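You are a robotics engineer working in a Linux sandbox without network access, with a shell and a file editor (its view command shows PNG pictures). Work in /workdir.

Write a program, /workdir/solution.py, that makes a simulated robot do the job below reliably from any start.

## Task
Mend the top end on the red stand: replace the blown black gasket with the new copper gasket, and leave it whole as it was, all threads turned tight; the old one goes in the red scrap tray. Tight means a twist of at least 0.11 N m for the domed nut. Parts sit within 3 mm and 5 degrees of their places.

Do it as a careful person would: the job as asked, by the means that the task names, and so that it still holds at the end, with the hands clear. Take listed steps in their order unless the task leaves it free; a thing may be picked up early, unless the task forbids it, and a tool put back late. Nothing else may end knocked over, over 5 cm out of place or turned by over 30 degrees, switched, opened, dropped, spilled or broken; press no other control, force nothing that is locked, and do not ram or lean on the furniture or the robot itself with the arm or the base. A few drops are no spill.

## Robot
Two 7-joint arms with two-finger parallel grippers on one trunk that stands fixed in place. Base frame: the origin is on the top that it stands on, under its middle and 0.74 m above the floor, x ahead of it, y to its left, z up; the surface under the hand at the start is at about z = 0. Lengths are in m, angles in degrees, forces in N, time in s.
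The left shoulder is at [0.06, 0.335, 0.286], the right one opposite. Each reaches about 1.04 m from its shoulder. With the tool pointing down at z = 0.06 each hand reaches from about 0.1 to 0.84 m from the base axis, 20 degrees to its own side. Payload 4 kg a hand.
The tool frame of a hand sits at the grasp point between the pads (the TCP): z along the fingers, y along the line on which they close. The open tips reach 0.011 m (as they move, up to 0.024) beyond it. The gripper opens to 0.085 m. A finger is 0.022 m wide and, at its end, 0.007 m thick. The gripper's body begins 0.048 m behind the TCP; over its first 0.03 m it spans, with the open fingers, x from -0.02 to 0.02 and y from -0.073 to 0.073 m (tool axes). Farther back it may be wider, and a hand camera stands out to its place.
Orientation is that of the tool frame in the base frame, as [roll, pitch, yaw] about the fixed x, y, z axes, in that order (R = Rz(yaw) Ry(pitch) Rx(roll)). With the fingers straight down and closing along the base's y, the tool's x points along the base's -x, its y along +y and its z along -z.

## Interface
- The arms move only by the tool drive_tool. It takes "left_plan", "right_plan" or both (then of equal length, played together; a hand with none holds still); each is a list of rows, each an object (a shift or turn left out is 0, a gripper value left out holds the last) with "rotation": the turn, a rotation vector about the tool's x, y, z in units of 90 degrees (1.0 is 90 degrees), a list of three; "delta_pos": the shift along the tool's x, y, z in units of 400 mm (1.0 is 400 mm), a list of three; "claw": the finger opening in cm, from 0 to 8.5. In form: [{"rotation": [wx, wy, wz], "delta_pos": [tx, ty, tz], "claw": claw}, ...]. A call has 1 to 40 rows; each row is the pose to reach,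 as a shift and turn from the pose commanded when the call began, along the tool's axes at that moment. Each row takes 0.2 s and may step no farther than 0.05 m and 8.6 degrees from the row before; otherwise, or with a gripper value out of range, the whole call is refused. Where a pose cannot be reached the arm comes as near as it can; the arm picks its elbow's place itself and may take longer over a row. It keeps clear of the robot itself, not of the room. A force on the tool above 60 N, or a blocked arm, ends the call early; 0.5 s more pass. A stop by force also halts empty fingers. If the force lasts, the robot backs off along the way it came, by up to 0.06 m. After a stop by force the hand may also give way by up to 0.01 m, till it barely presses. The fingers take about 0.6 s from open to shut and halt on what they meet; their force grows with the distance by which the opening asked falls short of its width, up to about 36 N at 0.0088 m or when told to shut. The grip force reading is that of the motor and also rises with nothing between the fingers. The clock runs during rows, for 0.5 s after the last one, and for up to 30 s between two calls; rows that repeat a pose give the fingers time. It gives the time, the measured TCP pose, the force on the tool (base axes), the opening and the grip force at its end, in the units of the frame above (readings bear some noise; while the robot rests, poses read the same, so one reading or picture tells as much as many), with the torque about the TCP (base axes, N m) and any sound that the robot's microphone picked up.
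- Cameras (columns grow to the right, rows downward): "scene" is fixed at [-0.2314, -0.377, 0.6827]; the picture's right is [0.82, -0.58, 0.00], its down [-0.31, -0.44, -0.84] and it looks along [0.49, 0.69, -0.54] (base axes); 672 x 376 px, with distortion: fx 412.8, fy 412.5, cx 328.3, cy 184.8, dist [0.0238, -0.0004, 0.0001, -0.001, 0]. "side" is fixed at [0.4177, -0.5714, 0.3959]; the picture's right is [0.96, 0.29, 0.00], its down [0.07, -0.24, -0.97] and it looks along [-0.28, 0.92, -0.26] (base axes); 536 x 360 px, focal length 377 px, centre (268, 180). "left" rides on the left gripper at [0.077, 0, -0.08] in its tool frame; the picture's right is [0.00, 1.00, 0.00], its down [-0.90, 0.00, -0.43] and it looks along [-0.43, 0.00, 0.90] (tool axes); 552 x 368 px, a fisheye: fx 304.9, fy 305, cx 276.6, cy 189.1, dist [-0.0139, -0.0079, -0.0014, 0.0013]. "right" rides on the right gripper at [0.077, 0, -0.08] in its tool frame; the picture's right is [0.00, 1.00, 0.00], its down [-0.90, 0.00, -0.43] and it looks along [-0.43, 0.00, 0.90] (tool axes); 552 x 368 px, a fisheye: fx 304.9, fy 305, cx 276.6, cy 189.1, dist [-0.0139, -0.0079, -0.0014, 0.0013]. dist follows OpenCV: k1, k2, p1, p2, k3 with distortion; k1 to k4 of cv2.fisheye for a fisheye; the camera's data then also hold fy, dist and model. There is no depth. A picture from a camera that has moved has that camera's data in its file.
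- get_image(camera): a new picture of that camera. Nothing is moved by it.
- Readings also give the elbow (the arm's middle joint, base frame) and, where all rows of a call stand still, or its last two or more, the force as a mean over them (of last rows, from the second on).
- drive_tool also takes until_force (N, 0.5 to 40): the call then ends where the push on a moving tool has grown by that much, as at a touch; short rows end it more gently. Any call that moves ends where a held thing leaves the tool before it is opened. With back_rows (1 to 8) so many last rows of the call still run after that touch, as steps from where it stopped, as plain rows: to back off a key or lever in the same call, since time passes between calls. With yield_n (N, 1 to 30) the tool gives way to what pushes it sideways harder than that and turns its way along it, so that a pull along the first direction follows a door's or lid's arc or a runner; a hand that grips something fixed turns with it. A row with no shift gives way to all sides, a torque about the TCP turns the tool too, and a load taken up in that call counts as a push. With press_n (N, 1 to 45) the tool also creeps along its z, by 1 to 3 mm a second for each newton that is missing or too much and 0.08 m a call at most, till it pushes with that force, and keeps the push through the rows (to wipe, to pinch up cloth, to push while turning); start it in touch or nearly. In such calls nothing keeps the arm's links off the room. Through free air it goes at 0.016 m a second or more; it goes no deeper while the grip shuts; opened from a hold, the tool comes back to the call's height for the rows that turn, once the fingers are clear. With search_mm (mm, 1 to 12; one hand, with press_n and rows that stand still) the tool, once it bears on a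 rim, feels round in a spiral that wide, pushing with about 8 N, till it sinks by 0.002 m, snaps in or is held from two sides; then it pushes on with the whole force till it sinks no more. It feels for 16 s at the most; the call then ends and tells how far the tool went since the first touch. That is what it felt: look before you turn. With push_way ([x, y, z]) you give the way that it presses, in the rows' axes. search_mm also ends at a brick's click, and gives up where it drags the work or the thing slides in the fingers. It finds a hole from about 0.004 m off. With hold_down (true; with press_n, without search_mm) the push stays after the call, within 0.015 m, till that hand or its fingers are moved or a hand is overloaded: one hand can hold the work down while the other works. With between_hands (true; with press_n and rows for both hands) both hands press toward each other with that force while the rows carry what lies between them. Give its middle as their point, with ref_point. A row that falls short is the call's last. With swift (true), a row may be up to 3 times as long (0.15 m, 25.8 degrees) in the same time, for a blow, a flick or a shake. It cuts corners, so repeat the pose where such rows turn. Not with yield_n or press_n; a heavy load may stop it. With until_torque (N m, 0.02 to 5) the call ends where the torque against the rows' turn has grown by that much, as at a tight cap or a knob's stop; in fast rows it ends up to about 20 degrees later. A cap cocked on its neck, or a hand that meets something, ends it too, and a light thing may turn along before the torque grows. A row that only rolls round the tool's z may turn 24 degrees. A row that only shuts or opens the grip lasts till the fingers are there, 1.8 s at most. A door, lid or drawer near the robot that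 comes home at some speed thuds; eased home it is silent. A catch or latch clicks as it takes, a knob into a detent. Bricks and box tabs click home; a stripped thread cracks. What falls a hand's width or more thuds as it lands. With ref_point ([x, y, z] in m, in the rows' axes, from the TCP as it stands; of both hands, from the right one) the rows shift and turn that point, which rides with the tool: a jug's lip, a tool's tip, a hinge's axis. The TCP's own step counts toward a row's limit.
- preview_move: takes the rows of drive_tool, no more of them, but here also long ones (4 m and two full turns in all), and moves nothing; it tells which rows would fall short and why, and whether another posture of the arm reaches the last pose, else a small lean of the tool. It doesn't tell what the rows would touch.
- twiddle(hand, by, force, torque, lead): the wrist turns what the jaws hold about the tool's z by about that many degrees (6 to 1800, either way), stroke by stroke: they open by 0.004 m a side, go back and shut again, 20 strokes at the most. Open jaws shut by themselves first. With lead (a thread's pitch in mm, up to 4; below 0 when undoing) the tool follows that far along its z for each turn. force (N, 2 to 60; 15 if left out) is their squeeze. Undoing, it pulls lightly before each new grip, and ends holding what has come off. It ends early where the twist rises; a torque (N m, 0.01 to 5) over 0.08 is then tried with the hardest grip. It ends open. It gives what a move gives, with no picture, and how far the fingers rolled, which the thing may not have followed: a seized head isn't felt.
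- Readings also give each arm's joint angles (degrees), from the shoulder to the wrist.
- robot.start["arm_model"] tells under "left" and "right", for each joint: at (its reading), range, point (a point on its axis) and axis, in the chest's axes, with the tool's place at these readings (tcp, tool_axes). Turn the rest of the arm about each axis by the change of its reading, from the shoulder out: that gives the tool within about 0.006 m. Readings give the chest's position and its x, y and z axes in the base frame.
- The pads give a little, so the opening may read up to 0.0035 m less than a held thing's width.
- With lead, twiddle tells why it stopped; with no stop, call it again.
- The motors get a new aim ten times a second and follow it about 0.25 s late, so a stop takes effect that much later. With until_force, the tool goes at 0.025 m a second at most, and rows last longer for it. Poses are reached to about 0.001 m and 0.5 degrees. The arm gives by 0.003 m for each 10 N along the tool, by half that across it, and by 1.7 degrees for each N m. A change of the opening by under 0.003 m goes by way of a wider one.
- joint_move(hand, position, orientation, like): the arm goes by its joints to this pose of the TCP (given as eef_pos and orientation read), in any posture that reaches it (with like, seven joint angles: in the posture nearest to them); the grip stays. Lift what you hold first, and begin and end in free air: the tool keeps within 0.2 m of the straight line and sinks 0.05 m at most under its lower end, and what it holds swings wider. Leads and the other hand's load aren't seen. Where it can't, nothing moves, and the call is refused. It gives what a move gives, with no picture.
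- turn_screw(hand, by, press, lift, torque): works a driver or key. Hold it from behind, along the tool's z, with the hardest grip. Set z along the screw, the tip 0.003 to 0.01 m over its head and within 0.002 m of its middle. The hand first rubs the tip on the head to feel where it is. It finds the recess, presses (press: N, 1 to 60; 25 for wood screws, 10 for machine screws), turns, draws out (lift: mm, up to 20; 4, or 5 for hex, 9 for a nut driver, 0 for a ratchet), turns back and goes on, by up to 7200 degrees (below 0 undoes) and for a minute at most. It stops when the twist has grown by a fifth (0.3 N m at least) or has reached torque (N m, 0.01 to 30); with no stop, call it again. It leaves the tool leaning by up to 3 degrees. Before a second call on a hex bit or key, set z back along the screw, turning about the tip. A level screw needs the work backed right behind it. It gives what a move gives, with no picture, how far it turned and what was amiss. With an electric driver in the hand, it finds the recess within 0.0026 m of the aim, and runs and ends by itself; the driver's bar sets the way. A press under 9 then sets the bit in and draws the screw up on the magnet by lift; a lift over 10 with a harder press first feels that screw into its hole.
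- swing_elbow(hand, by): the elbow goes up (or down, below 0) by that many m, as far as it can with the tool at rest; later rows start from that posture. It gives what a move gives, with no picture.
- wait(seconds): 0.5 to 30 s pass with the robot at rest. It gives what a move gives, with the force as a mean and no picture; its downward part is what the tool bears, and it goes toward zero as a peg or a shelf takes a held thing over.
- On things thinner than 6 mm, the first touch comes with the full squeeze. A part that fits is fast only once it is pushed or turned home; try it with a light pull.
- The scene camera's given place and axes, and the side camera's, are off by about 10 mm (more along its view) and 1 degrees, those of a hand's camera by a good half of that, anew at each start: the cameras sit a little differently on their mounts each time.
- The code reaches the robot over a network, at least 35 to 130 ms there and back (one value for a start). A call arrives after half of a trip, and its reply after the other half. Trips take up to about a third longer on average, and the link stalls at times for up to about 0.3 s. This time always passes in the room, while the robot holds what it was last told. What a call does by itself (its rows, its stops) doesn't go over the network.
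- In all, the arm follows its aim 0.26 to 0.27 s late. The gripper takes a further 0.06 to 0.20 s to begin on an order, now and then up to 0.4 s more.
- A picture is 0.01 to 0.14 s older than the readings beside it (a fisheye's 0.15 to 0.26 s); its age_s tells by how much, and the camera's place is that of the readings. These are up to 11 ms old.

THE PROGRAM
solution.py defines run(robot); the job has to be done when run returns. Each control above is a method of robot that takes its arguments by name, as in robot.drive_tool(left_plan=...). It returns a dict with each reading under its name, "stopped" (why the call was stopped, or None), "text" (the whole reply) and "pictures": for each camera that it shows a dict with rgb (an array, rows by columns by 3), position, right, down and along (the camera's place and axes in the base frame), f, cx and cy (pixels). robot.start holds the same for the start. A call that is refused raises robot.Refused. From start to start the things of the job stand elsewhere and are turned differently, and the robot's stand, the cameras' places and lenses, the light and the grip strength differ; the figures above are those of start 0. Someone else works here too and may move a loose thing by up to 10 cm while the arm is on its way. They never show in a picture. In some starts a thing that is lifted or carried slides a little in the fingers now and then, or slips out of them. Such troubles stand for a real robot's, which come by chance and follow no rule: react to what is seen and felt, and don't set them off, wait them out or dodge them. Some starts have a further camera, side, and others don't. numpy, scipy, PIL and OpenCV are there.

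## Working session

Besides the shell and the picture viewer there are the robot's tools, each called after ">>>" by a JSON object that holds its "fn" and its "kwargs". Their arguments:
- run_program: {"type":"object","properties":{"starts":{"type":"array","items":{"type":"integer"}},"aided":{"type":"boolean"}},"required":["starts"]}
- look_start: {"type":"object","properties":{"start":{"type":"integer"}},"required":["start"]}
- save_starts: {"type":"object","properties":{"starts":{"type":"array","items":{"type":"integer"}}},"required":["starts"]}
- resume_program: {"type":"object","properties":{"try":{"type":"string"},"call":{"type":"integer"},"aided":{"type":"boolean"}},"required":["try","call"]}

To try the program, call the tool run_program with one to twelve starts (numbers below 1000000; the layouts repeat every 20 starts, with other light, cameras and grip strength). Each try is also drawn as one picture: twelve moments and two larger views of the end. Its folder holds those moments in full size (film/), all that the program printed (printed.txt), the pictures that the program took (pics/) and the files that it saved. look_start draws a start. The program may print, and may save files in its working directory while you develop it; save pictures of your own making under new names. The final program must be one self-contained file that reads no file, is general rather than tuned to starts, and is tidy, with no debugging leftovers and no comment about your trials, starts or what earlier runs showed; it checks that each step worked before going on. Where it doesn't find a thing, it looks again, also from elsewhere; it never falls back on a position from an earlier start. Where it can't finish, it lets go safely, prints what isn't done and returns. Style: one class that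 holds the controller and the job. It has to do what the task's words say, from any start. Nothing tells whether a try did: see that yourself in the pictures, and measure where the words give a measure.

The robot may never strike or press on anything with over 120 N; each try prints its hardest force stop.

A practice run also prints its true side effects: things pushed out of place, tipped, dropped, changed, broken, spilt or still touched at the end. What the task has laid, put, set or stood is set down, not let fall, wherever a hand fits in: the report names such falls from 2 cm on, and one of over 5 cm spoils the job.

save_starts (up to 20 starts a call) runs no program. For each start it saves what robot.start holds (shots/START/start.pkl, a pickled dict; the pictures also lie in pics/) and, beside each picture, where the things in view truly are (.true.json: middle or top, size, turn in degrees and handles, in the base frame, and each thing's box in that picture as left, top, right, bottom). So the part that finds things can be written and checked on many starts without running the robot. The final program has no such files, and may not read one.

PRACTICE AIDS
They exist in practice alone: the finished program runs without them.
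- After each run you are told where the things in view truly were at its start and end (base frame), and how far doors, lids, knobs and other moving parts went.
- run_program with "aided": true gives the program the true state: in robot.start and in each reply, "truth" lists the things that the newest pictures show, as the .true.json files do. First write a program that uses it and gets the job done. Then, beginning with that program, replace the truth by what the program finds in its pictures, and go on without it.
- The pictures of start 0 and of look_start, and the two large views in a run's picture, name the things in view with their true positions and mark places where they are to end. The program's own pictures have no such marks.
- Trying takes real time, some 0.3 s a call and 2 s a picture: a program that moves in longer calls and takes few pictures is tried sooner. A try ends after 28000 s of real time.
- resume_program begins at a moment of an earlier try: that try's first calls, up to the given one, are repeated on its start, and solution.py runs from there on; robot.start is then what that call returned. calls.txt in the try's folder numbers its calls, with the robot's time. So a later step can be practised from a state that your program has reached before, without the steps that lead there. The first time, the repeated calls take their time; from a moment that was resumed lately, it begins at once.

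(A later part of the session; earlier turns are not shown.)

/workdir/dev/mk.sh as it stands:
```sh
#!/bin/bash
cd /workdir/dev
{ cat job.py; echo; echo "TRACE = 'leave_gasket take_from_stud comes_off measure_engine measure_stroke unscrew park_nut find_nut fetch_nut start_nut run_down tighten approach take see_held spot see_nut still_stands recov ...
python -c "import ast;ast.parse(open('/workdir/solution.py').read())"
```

View /workdir/runs/030_start164/film.png

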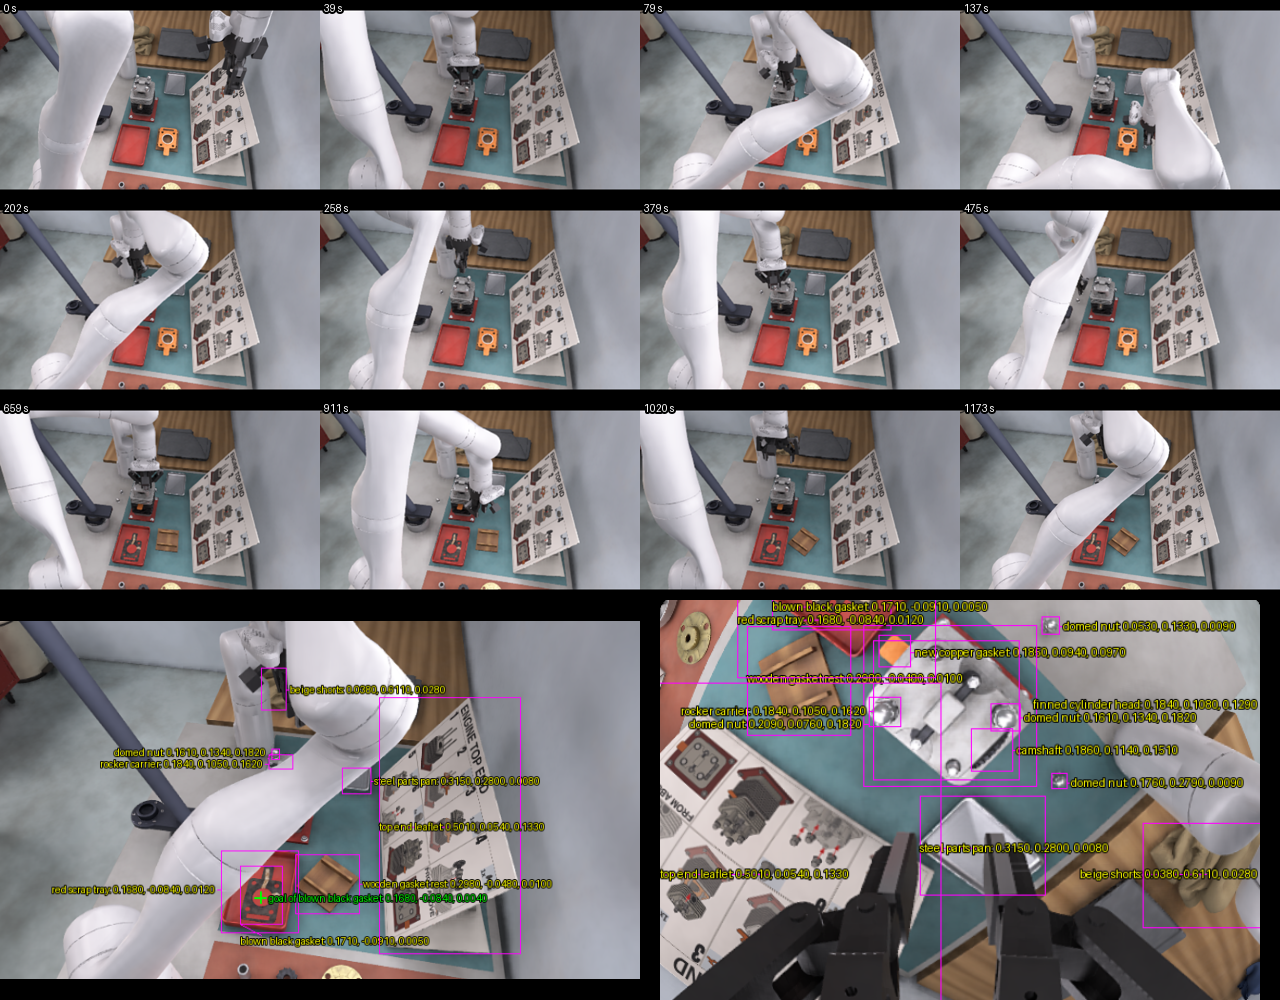

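View /workdir/runs/030_start165/film.png

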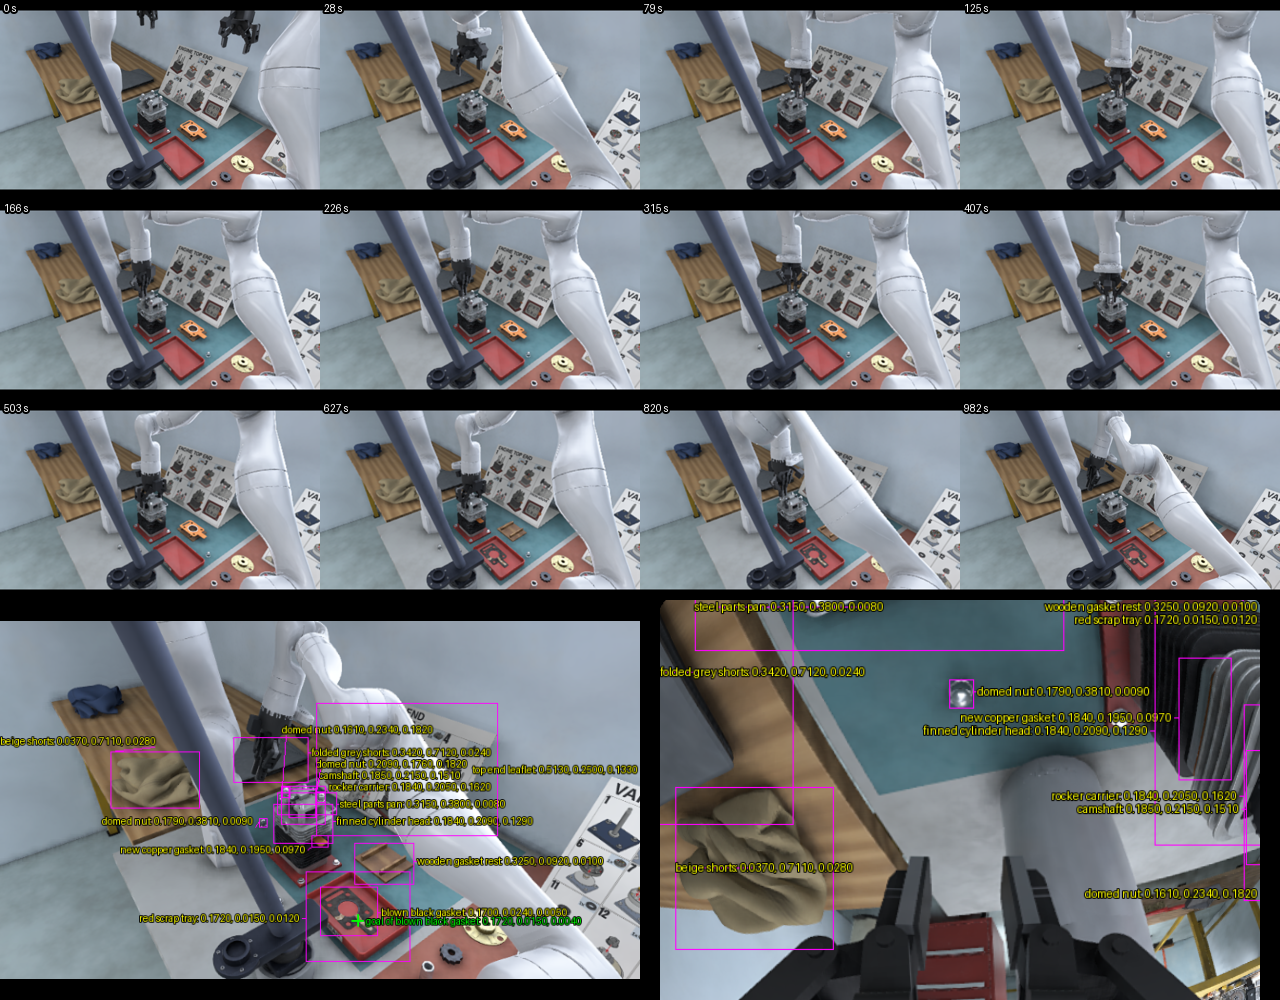

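View /workdir/runs/030_start168/film.png

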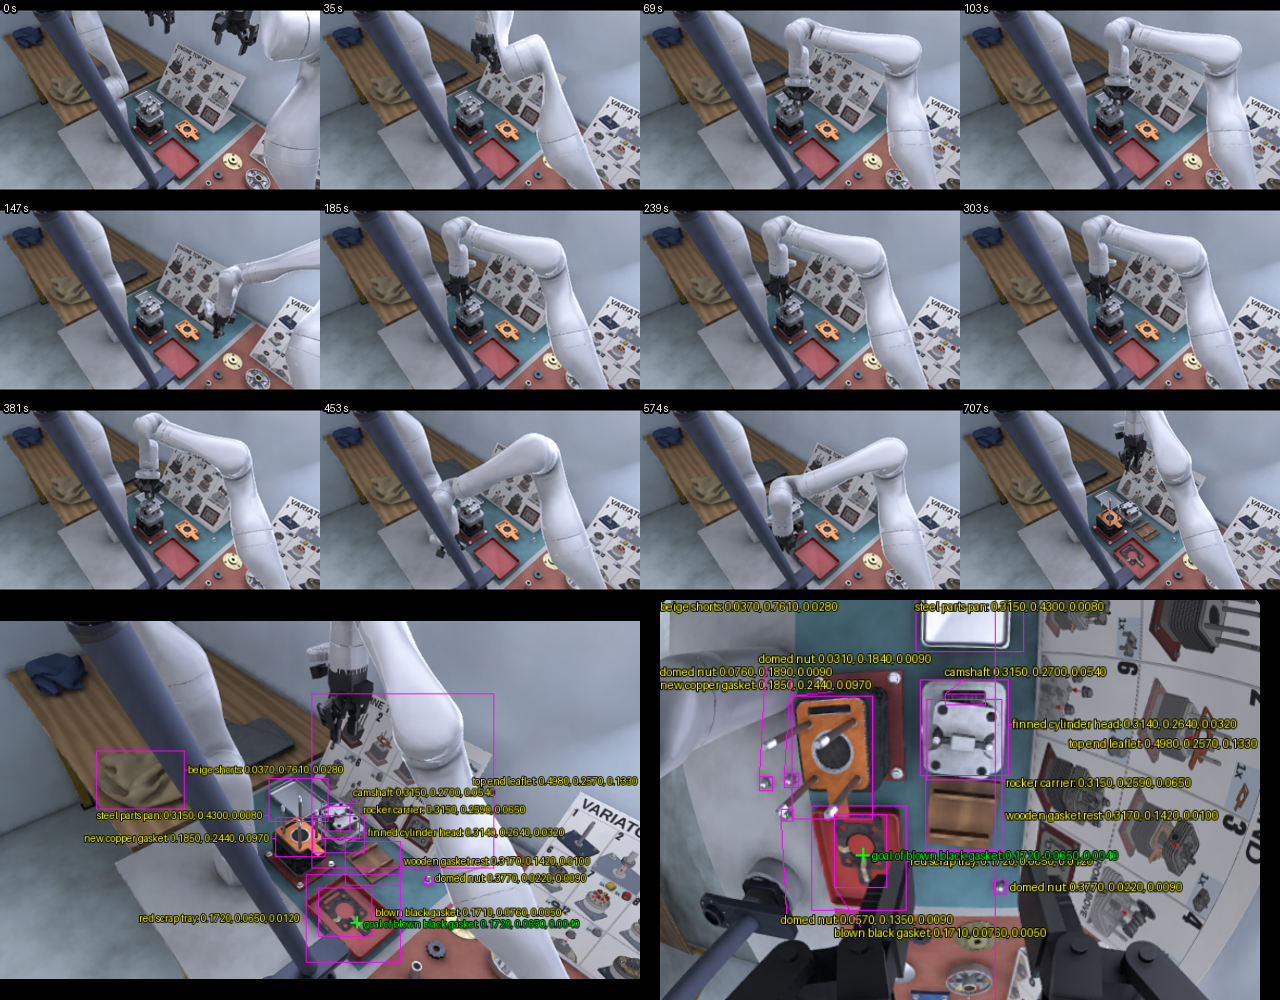

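View /workdir/runs/030_start170/film.png

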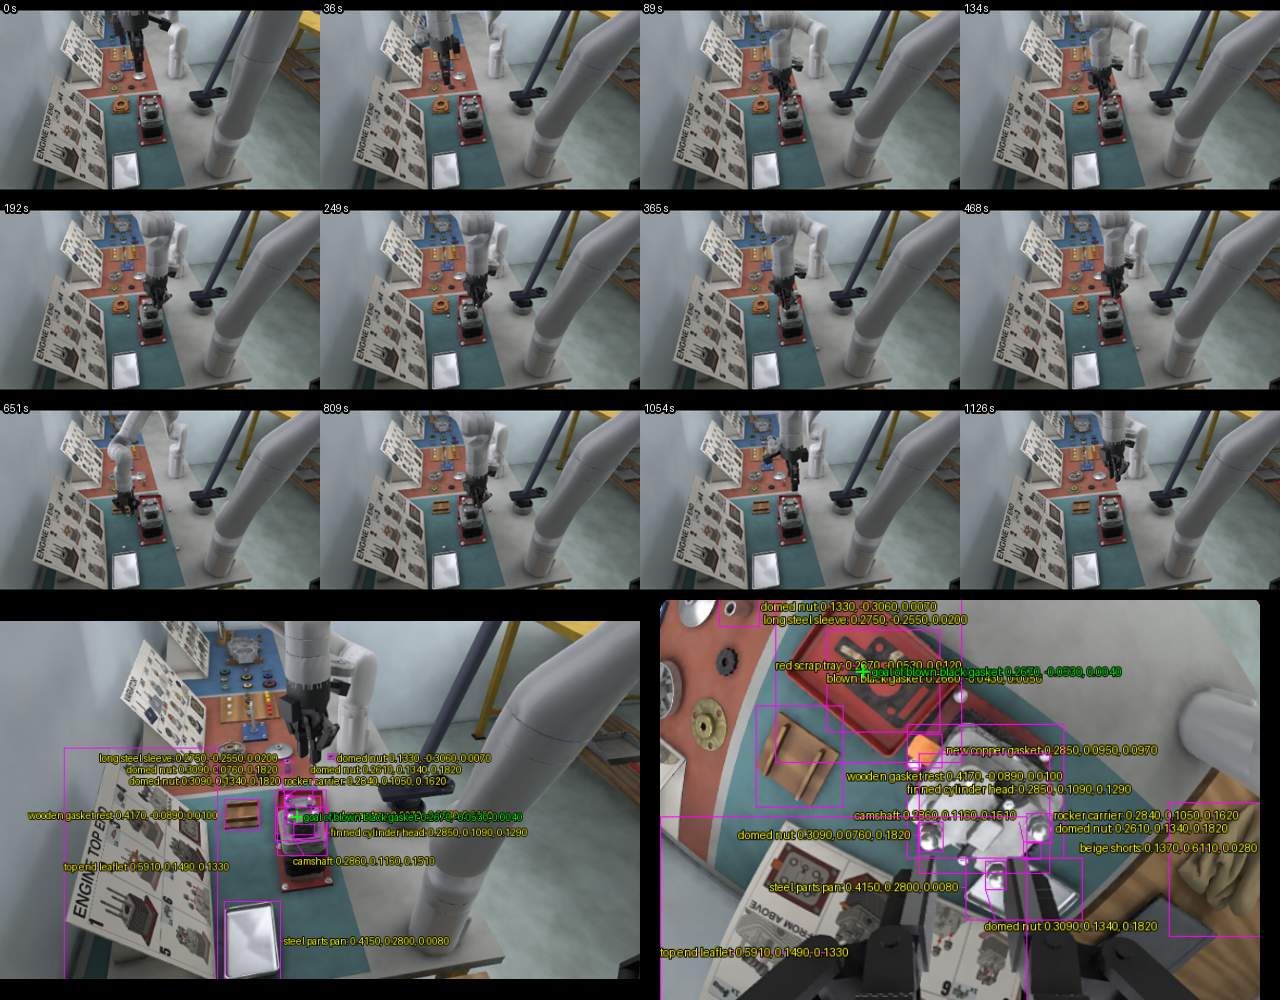

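```bash
cd /workdir/dev; ./mk.sh travel first_reachable right_nut stand_nut untwist; wc -l ../solution.py
```

```text
1392 ../solution.py
```

>>> {"fn": "run_program", "kwargs": {"starts": [164,165,168,170], "aided": false}}

```text
start 164: the program ran to its end; ended at 1325 s after 605 calls; force stops 0; side effects: none; picture: runs/031_start164/film.png
truly, at the start (base frame, m): new copper gasket middle [0.313, -0.055, 0.021], turned -88.0 degrees; finned cylinder head middle [0.184, 0.108, 0.129], turned -90.0 degrees; camshaft middle [0.185, 0.115, 0.151], turned -90.0 degrees; rocker carrier middle [0.185, 0.105, 0.162], turned -90.0 degrees; domed nut middle [0.161, 0.134, 0.182], turned -90.0 degrees; domed nut middle [0.209, 0.134, 0.182], turned -90.0 degrees; domed nut middle [0.161, 0.076, 0.182], turned -90.0 degrees; domed nut middle [0.209, 0.076, 0.182], turned -90.0 degrees; blown black gasket middle [0.185, 0.095, 0.097], turned -90.0 degrees; scrap tray top [0.172, -0.085, 0.004], turned -90.0 degrees; top end leaflet middle [0.501, 0.054, 0.133], turned -85.0 degrees; steel parts pan middle [0.315, 0.28, 0.008], turned -90.0 degrees; folded grey shorts middle [0.342, 0.611, 0.024], turned 1.0 degrees; wooden gasket rest middle [0.313, -0.039, 0.01], turned -88.0 degrees; folded grey shorts middle [0.356, 0.604, 0.008], turned -1.0 degrees
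truly, at the end (base frame, m): new copper gasket middle [0.185, 0.094, 0.097], turned -90.0 degrees; finned cylinder head middle [0.184, 0.108, 0.129], turned -90.0 degrees; camshaft middle [0.185, 0.114, 0.151], turned -90.0 degrees; rocker carrier middle [0.184, 0.105, 0.162], turned -90.0 degrees; domed nut middle [0.161, 0.134, 0.182], turned 137.0 degrees; domed nut middle [0.209, 0.134, 0.182], turned 33.0 degrees; domed nut middle [0.161, 0.076, 0.182], turned 135.0 degrees; domed nut middle [0.209, 0.076, 0.182], turned 130.0 degrees; blown black gasket middle [0.172, -0.091, 0.005], turned 90.0 degrees; scrap tray top [0.172, -0.085, 0.004], turned -90.0 degrees; red scrap tray middle [0.172, -0.085, 0.012], turned -90.0 degrees; wooden gasket rest middle [0.313, -0.039, 0.01], turned -88.0 degrees; steel parts pan middle [0.315, 0.28, 0.008], turned -90.0 degrees; beige shorts middle [0.038, 0.611, 0.028], its own corners (two of the hem, then the upper outer ends) [[-0.037, 0.603, 0.001], [0.053, 0.704, 0.002], [0.003, 0.661, 0.023], [0.137, 0.65, 0.001]], the middle of its top edge [0.099, 0.665, 0.017], 20% lying open; top end leaflet middle [0.501, 0.054, 0.133], turned -85.0 degrees
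The load has slipped out of the fingers.
nut 3 is not where it should be: looking for it.
nut 1 is tight: 0.25 N m
nut 2 is tight: 0.23 N m
nut 3 is tight: 0.22 N m
nut 4 is tight: 0.20 N m
The top end is mended.

start 165: the program ran to its end; ended at 1176 s after 490 calls; force stops 0; side effects: none; picture: runs/031_start165/film.png
truly, at the start (base frame, m): new copper gasket middle [0.326, 0.077, 0.021], turned -89.0 degrees; finned cylinder head middle [0.184, 0.209, 0.129], turned -90.0 degrees; camshaft middle [0.185, 0.215, 0.151], turned -90.0 degrees; rocker carrier middle [0.185, 0.205, 0.162], turned -90.0 degrees; domed nut middle [0.161, 0.234, 0.182], turned -90.0 degrees; domed nut middle [0.209, 0.234, 0.182], turned -90.0 degrees; domed nut middle [0.161, 0.176, 0.182], turned -90.0 degrees; domed nut middle [0.209, 0.176, 0.182], turned -90.0 degrees; blown black gasket middle [0.185, 0.195, 0.097], turned -90.0 degrees; scrap tray top [0.172, 0.015, 0.004], turned -90.0 degrees; top end leaflet middle [0.513, 0.25, 0.133], turned -86.0 degrees; wooden gasket rest middle [0.325, 0.092, 0.01], turned -89.0 degrees; steel parts pan middle [0.315, 0.38, 0.008], turned -90.0 degrees; folded grey shorts middle [0.342, 0.712, 0.024], turned 1.0 degrees; folded grey shorts middle [0.356, 0.705, 0.008], turned -1.0 degrees; ramp plate middle [0.35, -0.15, 0.007], turned -90.0 degrees
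truly, at the end (base frame, m): new copper gasket middle [0.185, 0.195, 0.097], turned -90.0 degrees; finned cylinder head middle [0.184, 0.209, 0.129], turned -90.0 degrees; camshaft middle [0.185, 0.215, 0.151], turned -90.0 degrees; rocker carrier middle [0.184, 0.205, 0.162], turned -90.0 degrees; domed nut middle [0.161, 0.234, 0.182], turned -94.0 degrees; domed nut middle [0.209, 0.234, 0.182], turned 122.0 degrees; domed nut middle [0.161, 0.176, 0.182], turned 142.0 degrees; domed nut middle [0.209, 0.176, 0.182], turned 136.0 degrees; blown black gasket middle [0.17, 0.024, 0.005], turned -91.0 degrees; scrap tray top [0.172, 0.015, 0.004], turned -90.0 degrees; red scrap tray middle [0.172, 0.015, 0.012], turned -90.0 degrees; wooden gasket rest middle [0.325, 0.092, 0.01], turned -89.0 degrees; steel parts pan middle [0.315, 0.38, 0.008], turned -90.0 degrees; beige shorts middle [0.037, 0.711, 0.028], its own corners (two of the hem, then the upper outer ends) [[-0.037, 0.703, 0.001], [0.053, 0.804, 0.002], [0.003, 0.761, 0.023], [0.137, 0.75, 0.001]], the middle of its top edge [0.099, 0.765, 0.017], 20% lying open; top end leaflet middle [0.513, 0.25, 0.133], turned -86.0 degrees
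nut 1 is tight: 0.15 N m
nut 2 is tight: 0.19 N m
nut 3 is tight: 0.18 N m
nut 4 is tight: 0.20 N m
The top end is mended.

start 168: the program ran to its end; ended at 1398 s after 625 calls; force stops 0; side effects: none; picture: runs/031_start168/film.png
truly, at the start (base frame, m): new copper gasket middle [0.315, 0.127, 0.021], turned -95.0 degrees; finned cylinder head middle [0.184, 0.259, 0.129], turned -90.0 degrees; camshaft middle [0.185, 0.265, 0.151], turned -90.0 degrees; rocker carrier middle [0.185, 0.255, 0.162], turned -90.0 degrees; domed nut middle [0.161, 0.284, 0.182], turned -90.0 degrees; domed nut middle [0.209, 0.284, 0.182], turned -90.0 degrees; domed nut middle [0.161, 0.226, 0.182], turned -90.0 degrees; domed nut middle [0.209, 0.226, 0.182], turned -90.0 degrees; blown black gasket middle [0.185, 0.245, 0.097], turned -90.0 degrees; scrap tray top [0.172, 0.065, 0.004], turned -90.0 degrees; top end leaflet middle [0.498, 0.257, 0.133], turned -89.0 degrees
truly, at the end (base frame, m): new copper gasket middle [0.185, 0.245, 0.097], turned -90.0 degrees; finned cylinder head middle [0.183, 0.259, 0.129], turned -90.0 degrees; camshaft middle [0.184, 0.266, 0.151], turned -90.0 degrees; rocker carrier middle [0.184, 0.255, 0.162], turned -90.0 degrees; domed nut middle [0.161, 0.284, 0.182], turned -110.0 degrees; domed nut middle [0.209, 0.284, 0.182], turned 121.0 degrees; domed nut middle [0.161, 0.226, 0.182], turned -91.0 degrees; domed nut middle [0.209, 0.226, 0.182], turned 142.0 degrees; blown black gasket middle [0.172, 0.076, 0.005], turned -91.0 degrees; scrap tray top [0.172, 0.065, 0.004], turned -90.0 degrees; red scrap tray middle [0.172, 0.065, 0.012], turned -90.0 degrees; wooden gasket rest middle [0.317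, 0.142, 0.01], turned -95.0 degrees; long steel sleeve middle [0.175, -0.105, 0.02], turned -90.0 degrees; black starter ratchet middle [0.25, -0.1, 0.005], turned -90.0 degrees; top end leaflet middle [0.498, 0.257, 0.133], turned -89.0 degrees; ramp plate middle [0.35, -0.1, 0.007], turned -90.0 degrees
nut 1 is tight: 0.16 N m
nut 2 is tight: 0.15 N m
nut 3 is tight: 0.16 N m
nut 4 is tight: 0.15 N m
The top end is mended.

start 170: the program ran to its end; ended at 579 s after 193 calls; force stops 0; side effects: none; picture: runs/031_start170/film.png
truly, at the start (base frame, m): new copper gasket middle [0.417, -0.104, 0.021], turned -93.0 degrees; finned cylinder head middle [0.284, 0.109, 0.129], turned -90.0 degrees; camshaft middle [0.285, 0.115, 0.151], turned -90.0 degrees; rocker carrier middle [0.285, 0.105, 0.162], turned -90.0 degrees; domed nut middle [0.261, 0.134, 0.182], turned -90.0 degrees; domed nut middle [0.309, 0.134, 0.182], turned -90.0 degrees; domed nut middle [0.261, 0.076, 0.182], turned -90.0 degrees; domed nut middle [0.309, 0.076, 0.182], turned -90.0 degrees; blown black gasket middle [0.285, 0.095, 0.097], turned -90.0 degrees; scrap tray top [0.267, -0.053, 0.004], turned -99.0 degrees; wooden gasket rest middle [0.417, -0.089, 0.01], turned -93.0 degrees; red scrap tray middle [0.267, -0.053, 0.012], turned -99.0 degrees; long steel sleeve middle [0.275, -0.255, 0.02], turned -90.0 degrees; black starter ratchet middle [0.35, -0.25, 0.005], turned -90.0 degrees; ramp plate middle [0.45, -0.25, 0.007], turned -90.0 degrees; top end leaflet middle [0.591, 0.149, 0.133], turned -86.0 degrees
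truly, at the end (base frame, m): new copper gasket middle [0.417, -0.104, 0.021], turned -93.0 degrees; finned cylinder head middle [0.034, 0.137, 0.032], turned -90.0 degrees; camshaft middle [0.035, 0.144, 0.054], turned -90.0 degrees; rocker carrier middle [0.035, 0.135, 0.065], turned -90.0 degrees; domed nut middle [0.189, 0.223, 0.009], turned -165.0 degrees; domed nut middle [0.337, 0.248, 0.009], turned 120.0 degrees; domed nut middle [0.168, -0.013, 0.009], turned -75.0 degrees; domed nut middle [0.384, -0.006, 0.009], turned -165.0 degrees; blown black gasket middle [0.285, 0.094, 0.097], turned -90.0 degrees; scrap tray top [0.267, -0.053, 0.004], turned -99.0 degrees; beige shorts middle [0.137, 0.611, 0.028], its own corners (two of the hem, then the upper outer ends) [[0.063, 0.603, 0.001], [0.153, 0.704, 0.002], [0.103, 0.661, 0.023], [0.237, 0.65, 0.001]], the middle of its top edge [0.199, 0.665, 0.017], 20% lying open; red scrap tray middle [0.267, -0.053, 0.012], turned -99.0 degrees
Stopped: there is no free place on the bench. Not done: lift off the head, put the old gasket in the scrap tray, lay the new gasket, put the head back, screw on the nuts, check that the nuts are tight, inspect the work.
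```

```bash
cd /workdir/runs/031_start170; grep -n -E "choose_spot|measure_engine|set_down|RAISED|park_nut" log.txt | cut -c1-260; echo; tail -42 log.txt | cut -c1-250
```

```text
7:#6 23.6 stow_left_arm<measure_engine n0 [249.6,79.7,420.4] h-180.0 F[0.1,0.7,-0.3] M[-0.01,-0.01,-0.01] o85.2 g0.0 {'hand': 'left'}   J[49.1,21.7,-27.1,61.1,9.8,99.3,107.1]
12:   PIC 1 measure_engine.look_from
17:   PIC 2 measure_engine.look_from
22:   PIC 3 measure_engine.look_from
27:   PIC 4 measure_engine.look_from
32:   PIC 5 measure_engine.look_from
37:  = choose_spot([284.7,105.1,0.0] dict .) -> ([152.7,105.1,59.5] 90.151 0) 
38:  = measure_engine() -> True [284.7,105.1,0.0]/[0.0,0.0,0.2][-0.0024 -0.002   0.0028 -0.0031 -0.0141 -0.0138]
63:  = choose_spot([381.0,-10.6,0.0] dict . 0) -> ([383.7,-5.9,27.5] -105.000 0) 
64:#48 145.0 travel<set_down n40 [378.3,0.5,237.6] h-80.0 F[0.0,-0.6,0.2] M[0.02,0.02,0.01] o14.2 g22.9    J[35.7,24.7,-15.1,89.1,6.9,67.0,-132.2]
65:#49 148.0 travel<set_down n12 [383.5,-6.0,55.0] h-104.9 F[-0.2,0.0,-0.7] M[-0.04,0.0,-0.01] o14.2 g22.6    J[39.5,39.5,-8.2,103.0,8.6,38.0,-157.5]
68:#51 151.4 feel<set_down n12 [384.6,-5.9,25.9] h-104.9 F[0.2,0.0,0.4] M[0.02,0.01,-0.01] o14.2 g23.1 {'until_force': 2.5} STOP stopped in row 10 (right hand): the force on the tool changed by as much as was asked; the commanded pose now   J[40.5,42.7,-6.6,10
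70:  = set_down(nut 1 [381.0,-10.6,0.0] dict . 0 2.500) -> True 
79:  = park_nut(nut 1) -> None stud=[308.7,76.2,0.0] low=-89.849 high=210.151 place=[383.3,-5.8,0.0] centred=True heading=-105.000
105:  = choose_spot([188.4,220.9,0.0] dict . 0) -> ([188.7,222.1,27.5] 255.000 0) 
106:#78 256.0 travel<set_down n21 [188.6,222.2,56.8] h-105.1 F[0.3,0.1,-0.3] M[0.0,0.0,-0.02] o14.0 g23.3    J[46.0,74.8,-78.2,77.2,72.5,82.3,134.5]
109:#80 259.3 feel<set_down n12 [188.5,222.1,27.1] h-105.1 F[-0.2,-0.4,0.4] M[-0.02,0.01,-0.02] o14.0 g22.7 {'until_force': 2.5} STOP stopped in row 10 (right hand): the force on the tool changed by as much as was asked; the commanded pose now   J[46.2,76.8,-7
111:  = set_down(nut 2 [188.4,220.9,0.0] dict . 0 2.500) -> True 
120:  = park_nut(nut 2) -> None stud=[260.6,134.0,0.0] low=-83.376 high=216.624 place=[188.5,222.1,0.0] centred=True heading=255.000
147:  = choose_spot([380.4,221.4,0.0] dict . 0) -> ([335.7,249.1,27.5] 180.000 0) 
148:#108 369.6 travel<set_down n20 [336.1,250.4,57.0] h-179.7 F[-0.4,0.4,0.6] M[-0.02,-0.02,-0.01] o14.1 g23.2    J[43.5,73.6,-66.3,55.6,62.8,81.0,86.9]
151:#110 373.2 feel<set_down n12 [335.8,248.0,26.6] h179.9 F[0.6,0.1,0.0] M[0.01,0.03,0.03] o14.1 g23.1 {'until_force': 2.5} STOP stopped in row 10 (right hand): the force on the tool changed by as much as was asked; the commanded pose now   J[43.2,75.4,-64.7,
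153:  = set_down(nut 3 [380.4,221.4,0.0] dict . 0 2.500) -> True 
164:  = park_nut(nut 3) -> None stud=[308.6,134.2,0.0] low=-89.849 high=210.151 place=[336.2,248.4,0.0] centred=True heading=180.000
190:  = choose_spot([189.0,-11.1,0.0] dict . 0) -> ([167.7,-11.9,27.5] -15.000 0) 
191:#139 483.7 travel<set_down n32 [168.0,-11.1,57.7] h-14.7 F[0.0,0.0,-0.3] M[0.02,0.0,0.01] o14.2 g23.1    J[104.8,35.7,46.8,127.4,-46.6,35.8,-38.0]
194:#141 487.0 feel<set_down n12 [167.7,-12.6,27.5] h-15.2 F[0.6,0.4,0.6] M[-0.01,-0.01,0.01] o14.2 g22.9 {'until_force': 2.5} STOP stopped in row 10 (right hand): the force on the tool changed by as much as was asked; the commanded pose now   J[100.9,39.5,41.
196:  = set_down(nut 4 [189.0,-11.1,0.0] dict . 0 2.500) -> True 
206:  = park_nut(nut 4) -> None stud=[260.7,76.0,0.0] low=-86.306 high=213.694 place=[167.6,-12.6,0.0] centred=True heading=-15.000
235:  = choose_spot([284.7,105.1,0.0] dict (90.300) 0) -> ([152.7,105.1,59.5] 90.300 0) 
236:#171 536.9 travel<set_down n22 [152.3,103.9,89.8] h90.3 F[-0.7,-0.8,-10.3] M[0.01,0.01,-0.02] o65.5 g22.7    J[65.1,35.9,-18.9,103.8,16.1,43.1,-2.3]
239:#173 539.8 feel<set_down n12 [152.5,106.0,71.7] h90.3 F[0.2,-0.3,-10.1] M[0.02,0.02,-0.02] o65.5 g23.3 {'until_force': 8} STOP stopped in row 7 (right hand): the force on the tool changed by as much as was asked; the commanded pose now l  J[65.6,37.9,-18.1
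241:  = choose_spot([284.7,105.1,0.0] dict (90.300) 0) -> ([416.7,105.1,59.5] 90.300 0) 
242:#176 547.7 travel<set_down n36 [416.9,105.8,90.2] h90.3 F[-0.3,0.3,-9.9] M[0.02,0.02,0.01] o65.5 g22.6    J[41.3,47.7,-17.2,77.8,15.0,56.7,28.9]
246:#179 551.4 feel<set_down n12 [417.1,106.0,71.5] h90.2 F[0.0,0.5,-7.0] M[0.01,0.05,-0.01] o65.5 g23.0 {'until_force': 8} STOP stopped in row 8 (right hand): the force on the tool changed by as much as was asked; the commanded pose now l  J[41.6,49.4,-16.8,7
248:  = choose_spot([284.7,105.1,0.0] dict (90.300) 0) -> ([260.7,270.1,59.5] 90.300 0) 
249:#182 559.2 travel<set_down n35 [261.7,271.1,88.2] h90.2 F[-0.1,-0.5,-9.5] M[-0.01,0.0,0.01] o65.5 g22.5    J[64.5,56.8,-16.6,57.9,15.0,67.3,10.5]
253:#185 563.0 feel<set_down n12 [260.9,270.3,71.7] h90.2 F[0.4,-0.4,-6.0] M[0.04,-0.05,-0.04] o65.5 g23.1 {'until_force': 8} STOP stopped in row 8 (right hand): the force on the tool changed by as much as was asked; the commanded pose now l  J[64.5,57.8,-16.5
255:  = choose_spot([284.7,105.1,0.0] dict (90.300) 0) -> ([35.7,138.1,59.5] 90.300 0) 
256:#188 571.0 travel<set_down n36 [35.3,138.0,89.6] h90.2 F[-0.2,0.1,-9.8] M[0.03,0.0,-0.03] o65.5 g23.0    J[80.8,38.1,-18.5,98.9,15.9,45.6,-16.6]
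258:#189 573.0 feel<set_down n12 [35.1,137.0,71.6] h90.2 F[0.2,-0.1,-8.3] M[0.03,0.06,0.02] o65.5 g22.9 {'until_force': 8} STOP stopped in row 7 (right hand): the force on the tool changed by as much as was asked; the commanded pose now l  J[81.2,39.8,-17.9,99
259:  = choose_spot RAISED RuntimeError('there is no free place on the bench')
260:  = set_down RAISED RuntimeError('there is no free place on the bench')

#162 517.3 feel<leave_gasket n20 [284.7,108.0,168.9] h90.1 F[0.3,-0.7,-9.6] M[0.04,-0.05,0.0] o65.5 g22.5 {'until_force': 8} STOP stopped in row 18 (right hand): the force on the tool changed by as much as was asked; the commanded pose now   J[51.2,3
#163 518.5 feel<leave_gasket n3 [284.8,108.2,168.9] h90.1 F[-1.4,-4.4,6.3] M[-0.05,0.26,0.04] o65.5 g22.3 {'until_force': 25}   J[51.1,33.6,-18.4,89.0,11.8,59.2,17.4]
#164 523.3 leave_gasket<take n21 [285.0,108.8,168.1] h89.8 F[-0.8,-1.5,4.1] M[-0.07,0.23,-0.3] o65.5 g22.7    J[51.0,33.9,-18.4,88.6,11.6,59.4,17.3]
#165 527.3 feel<leave_gasket n17 [284.1,107.5,220.5] h90.3 F[0.3,-0.5,-9.9] M[0.04,0.01,-0.02] o65.5 g22.9 {'until_force': 15}   J[50.6,30.5,-19.5,83.8,10.5,67.7,18.8]
   PIC 12 take.leave_gasket
  = leave_gasket() -> None 
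#167 530.2 feel<take n11 [283.9,107.7,258.4] h90.3 F[-0.1,0.1,-10.6] M[-0.01,0.02,0.04] o65.5 g23.3 {'until_force': 15}   J[50.5,28.8,-19.9,79.3,9.8,73.9,19.5]
   PIC 13 take.see_held
  = see_held() -> True [282.9,104.5,189.2]/[-0.9,0.4,-0.2] rel [-2.9,-0.9,69.2]/[179.3,-0.3,90.5]
  = take(head [284.1,105.5,97.4]/[0.0,0.0,0.2] ([284.1,107.5,156.9] 90.175 0)) -> True 
  = first_reachable((([152.7,105.1,59.5] 90.300 0))) -> ([152.7,105.1,59.5] 90.300 0) 
  = choose_spot([284.7,105.1,0.0] dict (90.300) 0) -> ([152.7,105.1,59.5] 90.300 0) 
#171 536.9 travel<set_down n22 [152.3,103.9,89.8] h90.3 F[-0.7,-0.8,-10.3] M[0.01,0.01,-0.02] o65.5 g22.7    J[65.1,35.9,-18.9,103.8,16.1,43.1,-2.3]
#172 537.8 settle<travel n1 [152.3,105.2,89.7] h90.3 F[0.9,-0.5,-10.7] M[-0.01,0.0,0.0] o65.5 g22.7    J[65.1,36.0,-18.9,103.6,16.2,43.1,-2.3]
  = travel([152.7,105.1,89.5] 90.300 0) -> True 
#173 539.8 feel<set_down n12 [152.5,106.0,71.7] h90.3 F[0.2,-0.3,-10.1] M[0.02,0.02,-0.02] o65.5 g23.3 {'until_force': 8} STOP stopped in row 7 (right hand): the force on the tool changed by as much as was asked; the commanded pose now l  J[65.6,37.9
  = first_reachable((([416.7,105.1,59.5] 90.300 0))) -> ([416.7,105.1,59.5] 90.300 0) 
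  = choose_spot([284.7,105.1,0.0] dict (90.300) 0) -> ([416.7,105.1,59.5] 90.300 0) 
#176 547.7 travel<set_down n36 [416.9,105.8,90.2] h90.3 F[-0.3,0.3,-9.9] M[0.02,0.02,0.01] o65.5 g22.6    J[41.3,47.7,-17.2,77.8,15.0,56.7,28.9]
#177 548.5 settle<travel n1 [416.8,104.7,90.1] h90.3 F[-0.2,-0.8,-9.7] M[0.02,0.0,0.01] o65.5 g22.7    J[41.2,47.6,-17.2,78.1,15.0,56.5,28.9]
#178 549.3 settle<travel n1 [416.7,104.9,90.2] h90.3 F[-0.8,-0.3,-9.3] M[0.01,-0.01,0.0] o65.5 g22.9    J[41.2,47.6,-17.2,78.0,15.0,56.5,28.9]
  = travel([416.7,105.1,89.5] 90.300 0) -> True 
#179 551.4 feel<set_down n12 [417.1,106.0,71.5] h90.2 F[0.0,0.5,-7.0] M[0.01,0.05,-0.01] o65.5 g23.0 {'until_force': 8} STOP stopped in row 8 (right hand): the force on the tool changed by as much as was asked; the commanded pose now l  J[41.6,49.4,-
  = first_reachable((([260.7,270.1,59.5] 90.300 0))) -> ([260.7,270.1,59.5] 90.300 0) 
  = choose_spot([284.7,105.1,0.0] dict (90.300) 0) -> ([260.7,270.1,59.5] 90.300 0) 
#182 559.2 travel<set_down n35 [261.7,271.1,88.2] h90.2 F[-0.1,-0.5,-9.5] M[-0.01,0.0,0.01] o65.5 g22.5    J[64.5,56.8,-16.6,57.9,15.0,67.3,10.5]
#183 560.0 settle<travel n1 [260.1,270.1,88.8] h90.2 F[0.3,-0.9,-9.9] M[0.01,0.0,-0.01] o65.5 g22.8    J[64.5,56.5,-16.7,58.3,15.0,67.1,10.3]
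#184 560.8 settle<travel n1 [260.2,269.8,90.5] h90.2 F[0.0,0.0,-9.9] M[0.02,0.02,-0.02] o65.5 g22.5    J[64.5,56.4,-16.7,58.3,15.0,67.3,10.4]
  = travel([260.7,270.1,89.5] 90.300 0) -> True 
#185 563.0 feel<set_down n12 [260.9,270.3,71.7] h90.2 F[0.4,-0.4,-6.0] M[0.04,-0.05,-0.04] o65.5 g23.1 {'until_force': 8} STOP stopped in row 8 (right hand): the force on the tool changed by as much as was asked; the commanded pose now l  J[64.5,57.8
  = first_reachable((([35.7,138.1,59.5] 90.300 0))) -> ([35.7,138.1,59.5] 90.300 0) 
  = choose_spot([284.7,105.1,0.0] dict (90.300) 0) -> ([35.7,138.1,59.5] 90.300 0) 
#188 571.0 travel<set_down n36 [35.3,138.0,89.6] h90.2 F[-0.2,0.1,-9.8] M[0.03,0.0,-0.03] o65.5 g23.0    J[80.8,38.1,-18.5,98.9,15.9,45.6,-16.6]
  = travel([35.7,138.1,89.5] 90.300 0) -> True 
#189 573.0 feel<set_down n12 [35.1,137.0,71.6] h90.2 F[0.2,-0.1,-8.3] M[0.03,0.06,0.02] o65.5 g22.9 {'until_force': 8} STOP stopped in row 7 (right hand): the force on the tool changed by as much as was asked; the commanded pose now l  J[81.2,39.8,-1
  = choose_spot RAISED RuntimeError('there is no free place on the bench')
  = set_down RAISED RuntimeError('there is no free place on the bench')
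#190 574.1 feel<put_down n16 [35.1,137.0,71.6] h90.2 F[0.5,-0.3,-8.9] M[0.0,0.02,0.01] o65.5 g22.0 {'until_force': 8} STOP stopped in row 3 (right hand): the force on the tool changed by as much as was asked; the commanded pose now l  J[81.2,39.8,-17
#191 575.5 grip<release n2 [35.0,137.1,71.6] h90.2 F[-0.3,-0.4,-0.5] M[0.0,0.01,0.01] o80.0 g0.1    J[81.2,39.8,-17.8,99.9,16.7,42.9,-17.3]
#192 577.1 put_down<give_up n5 [35.2,137.6,121.5] h90.2 F[0.1,1.4,0.1] M[0.02,0.01,0.0] o80.0 g0.0    J[79.9,35.2,-19.8,97.2,14.6,50.2,-15.5]
  = put_down() -> None 
#193 579.1 give_up n7 [34.2,138.2,300.4] h90.2 F[-0.4,0.6,0.4] M[0.02,-0.04,-0.01] o80.0 g0.1    J[78.0,24.5,-23.3,78.7,9.6,78.8,-11.1]
```

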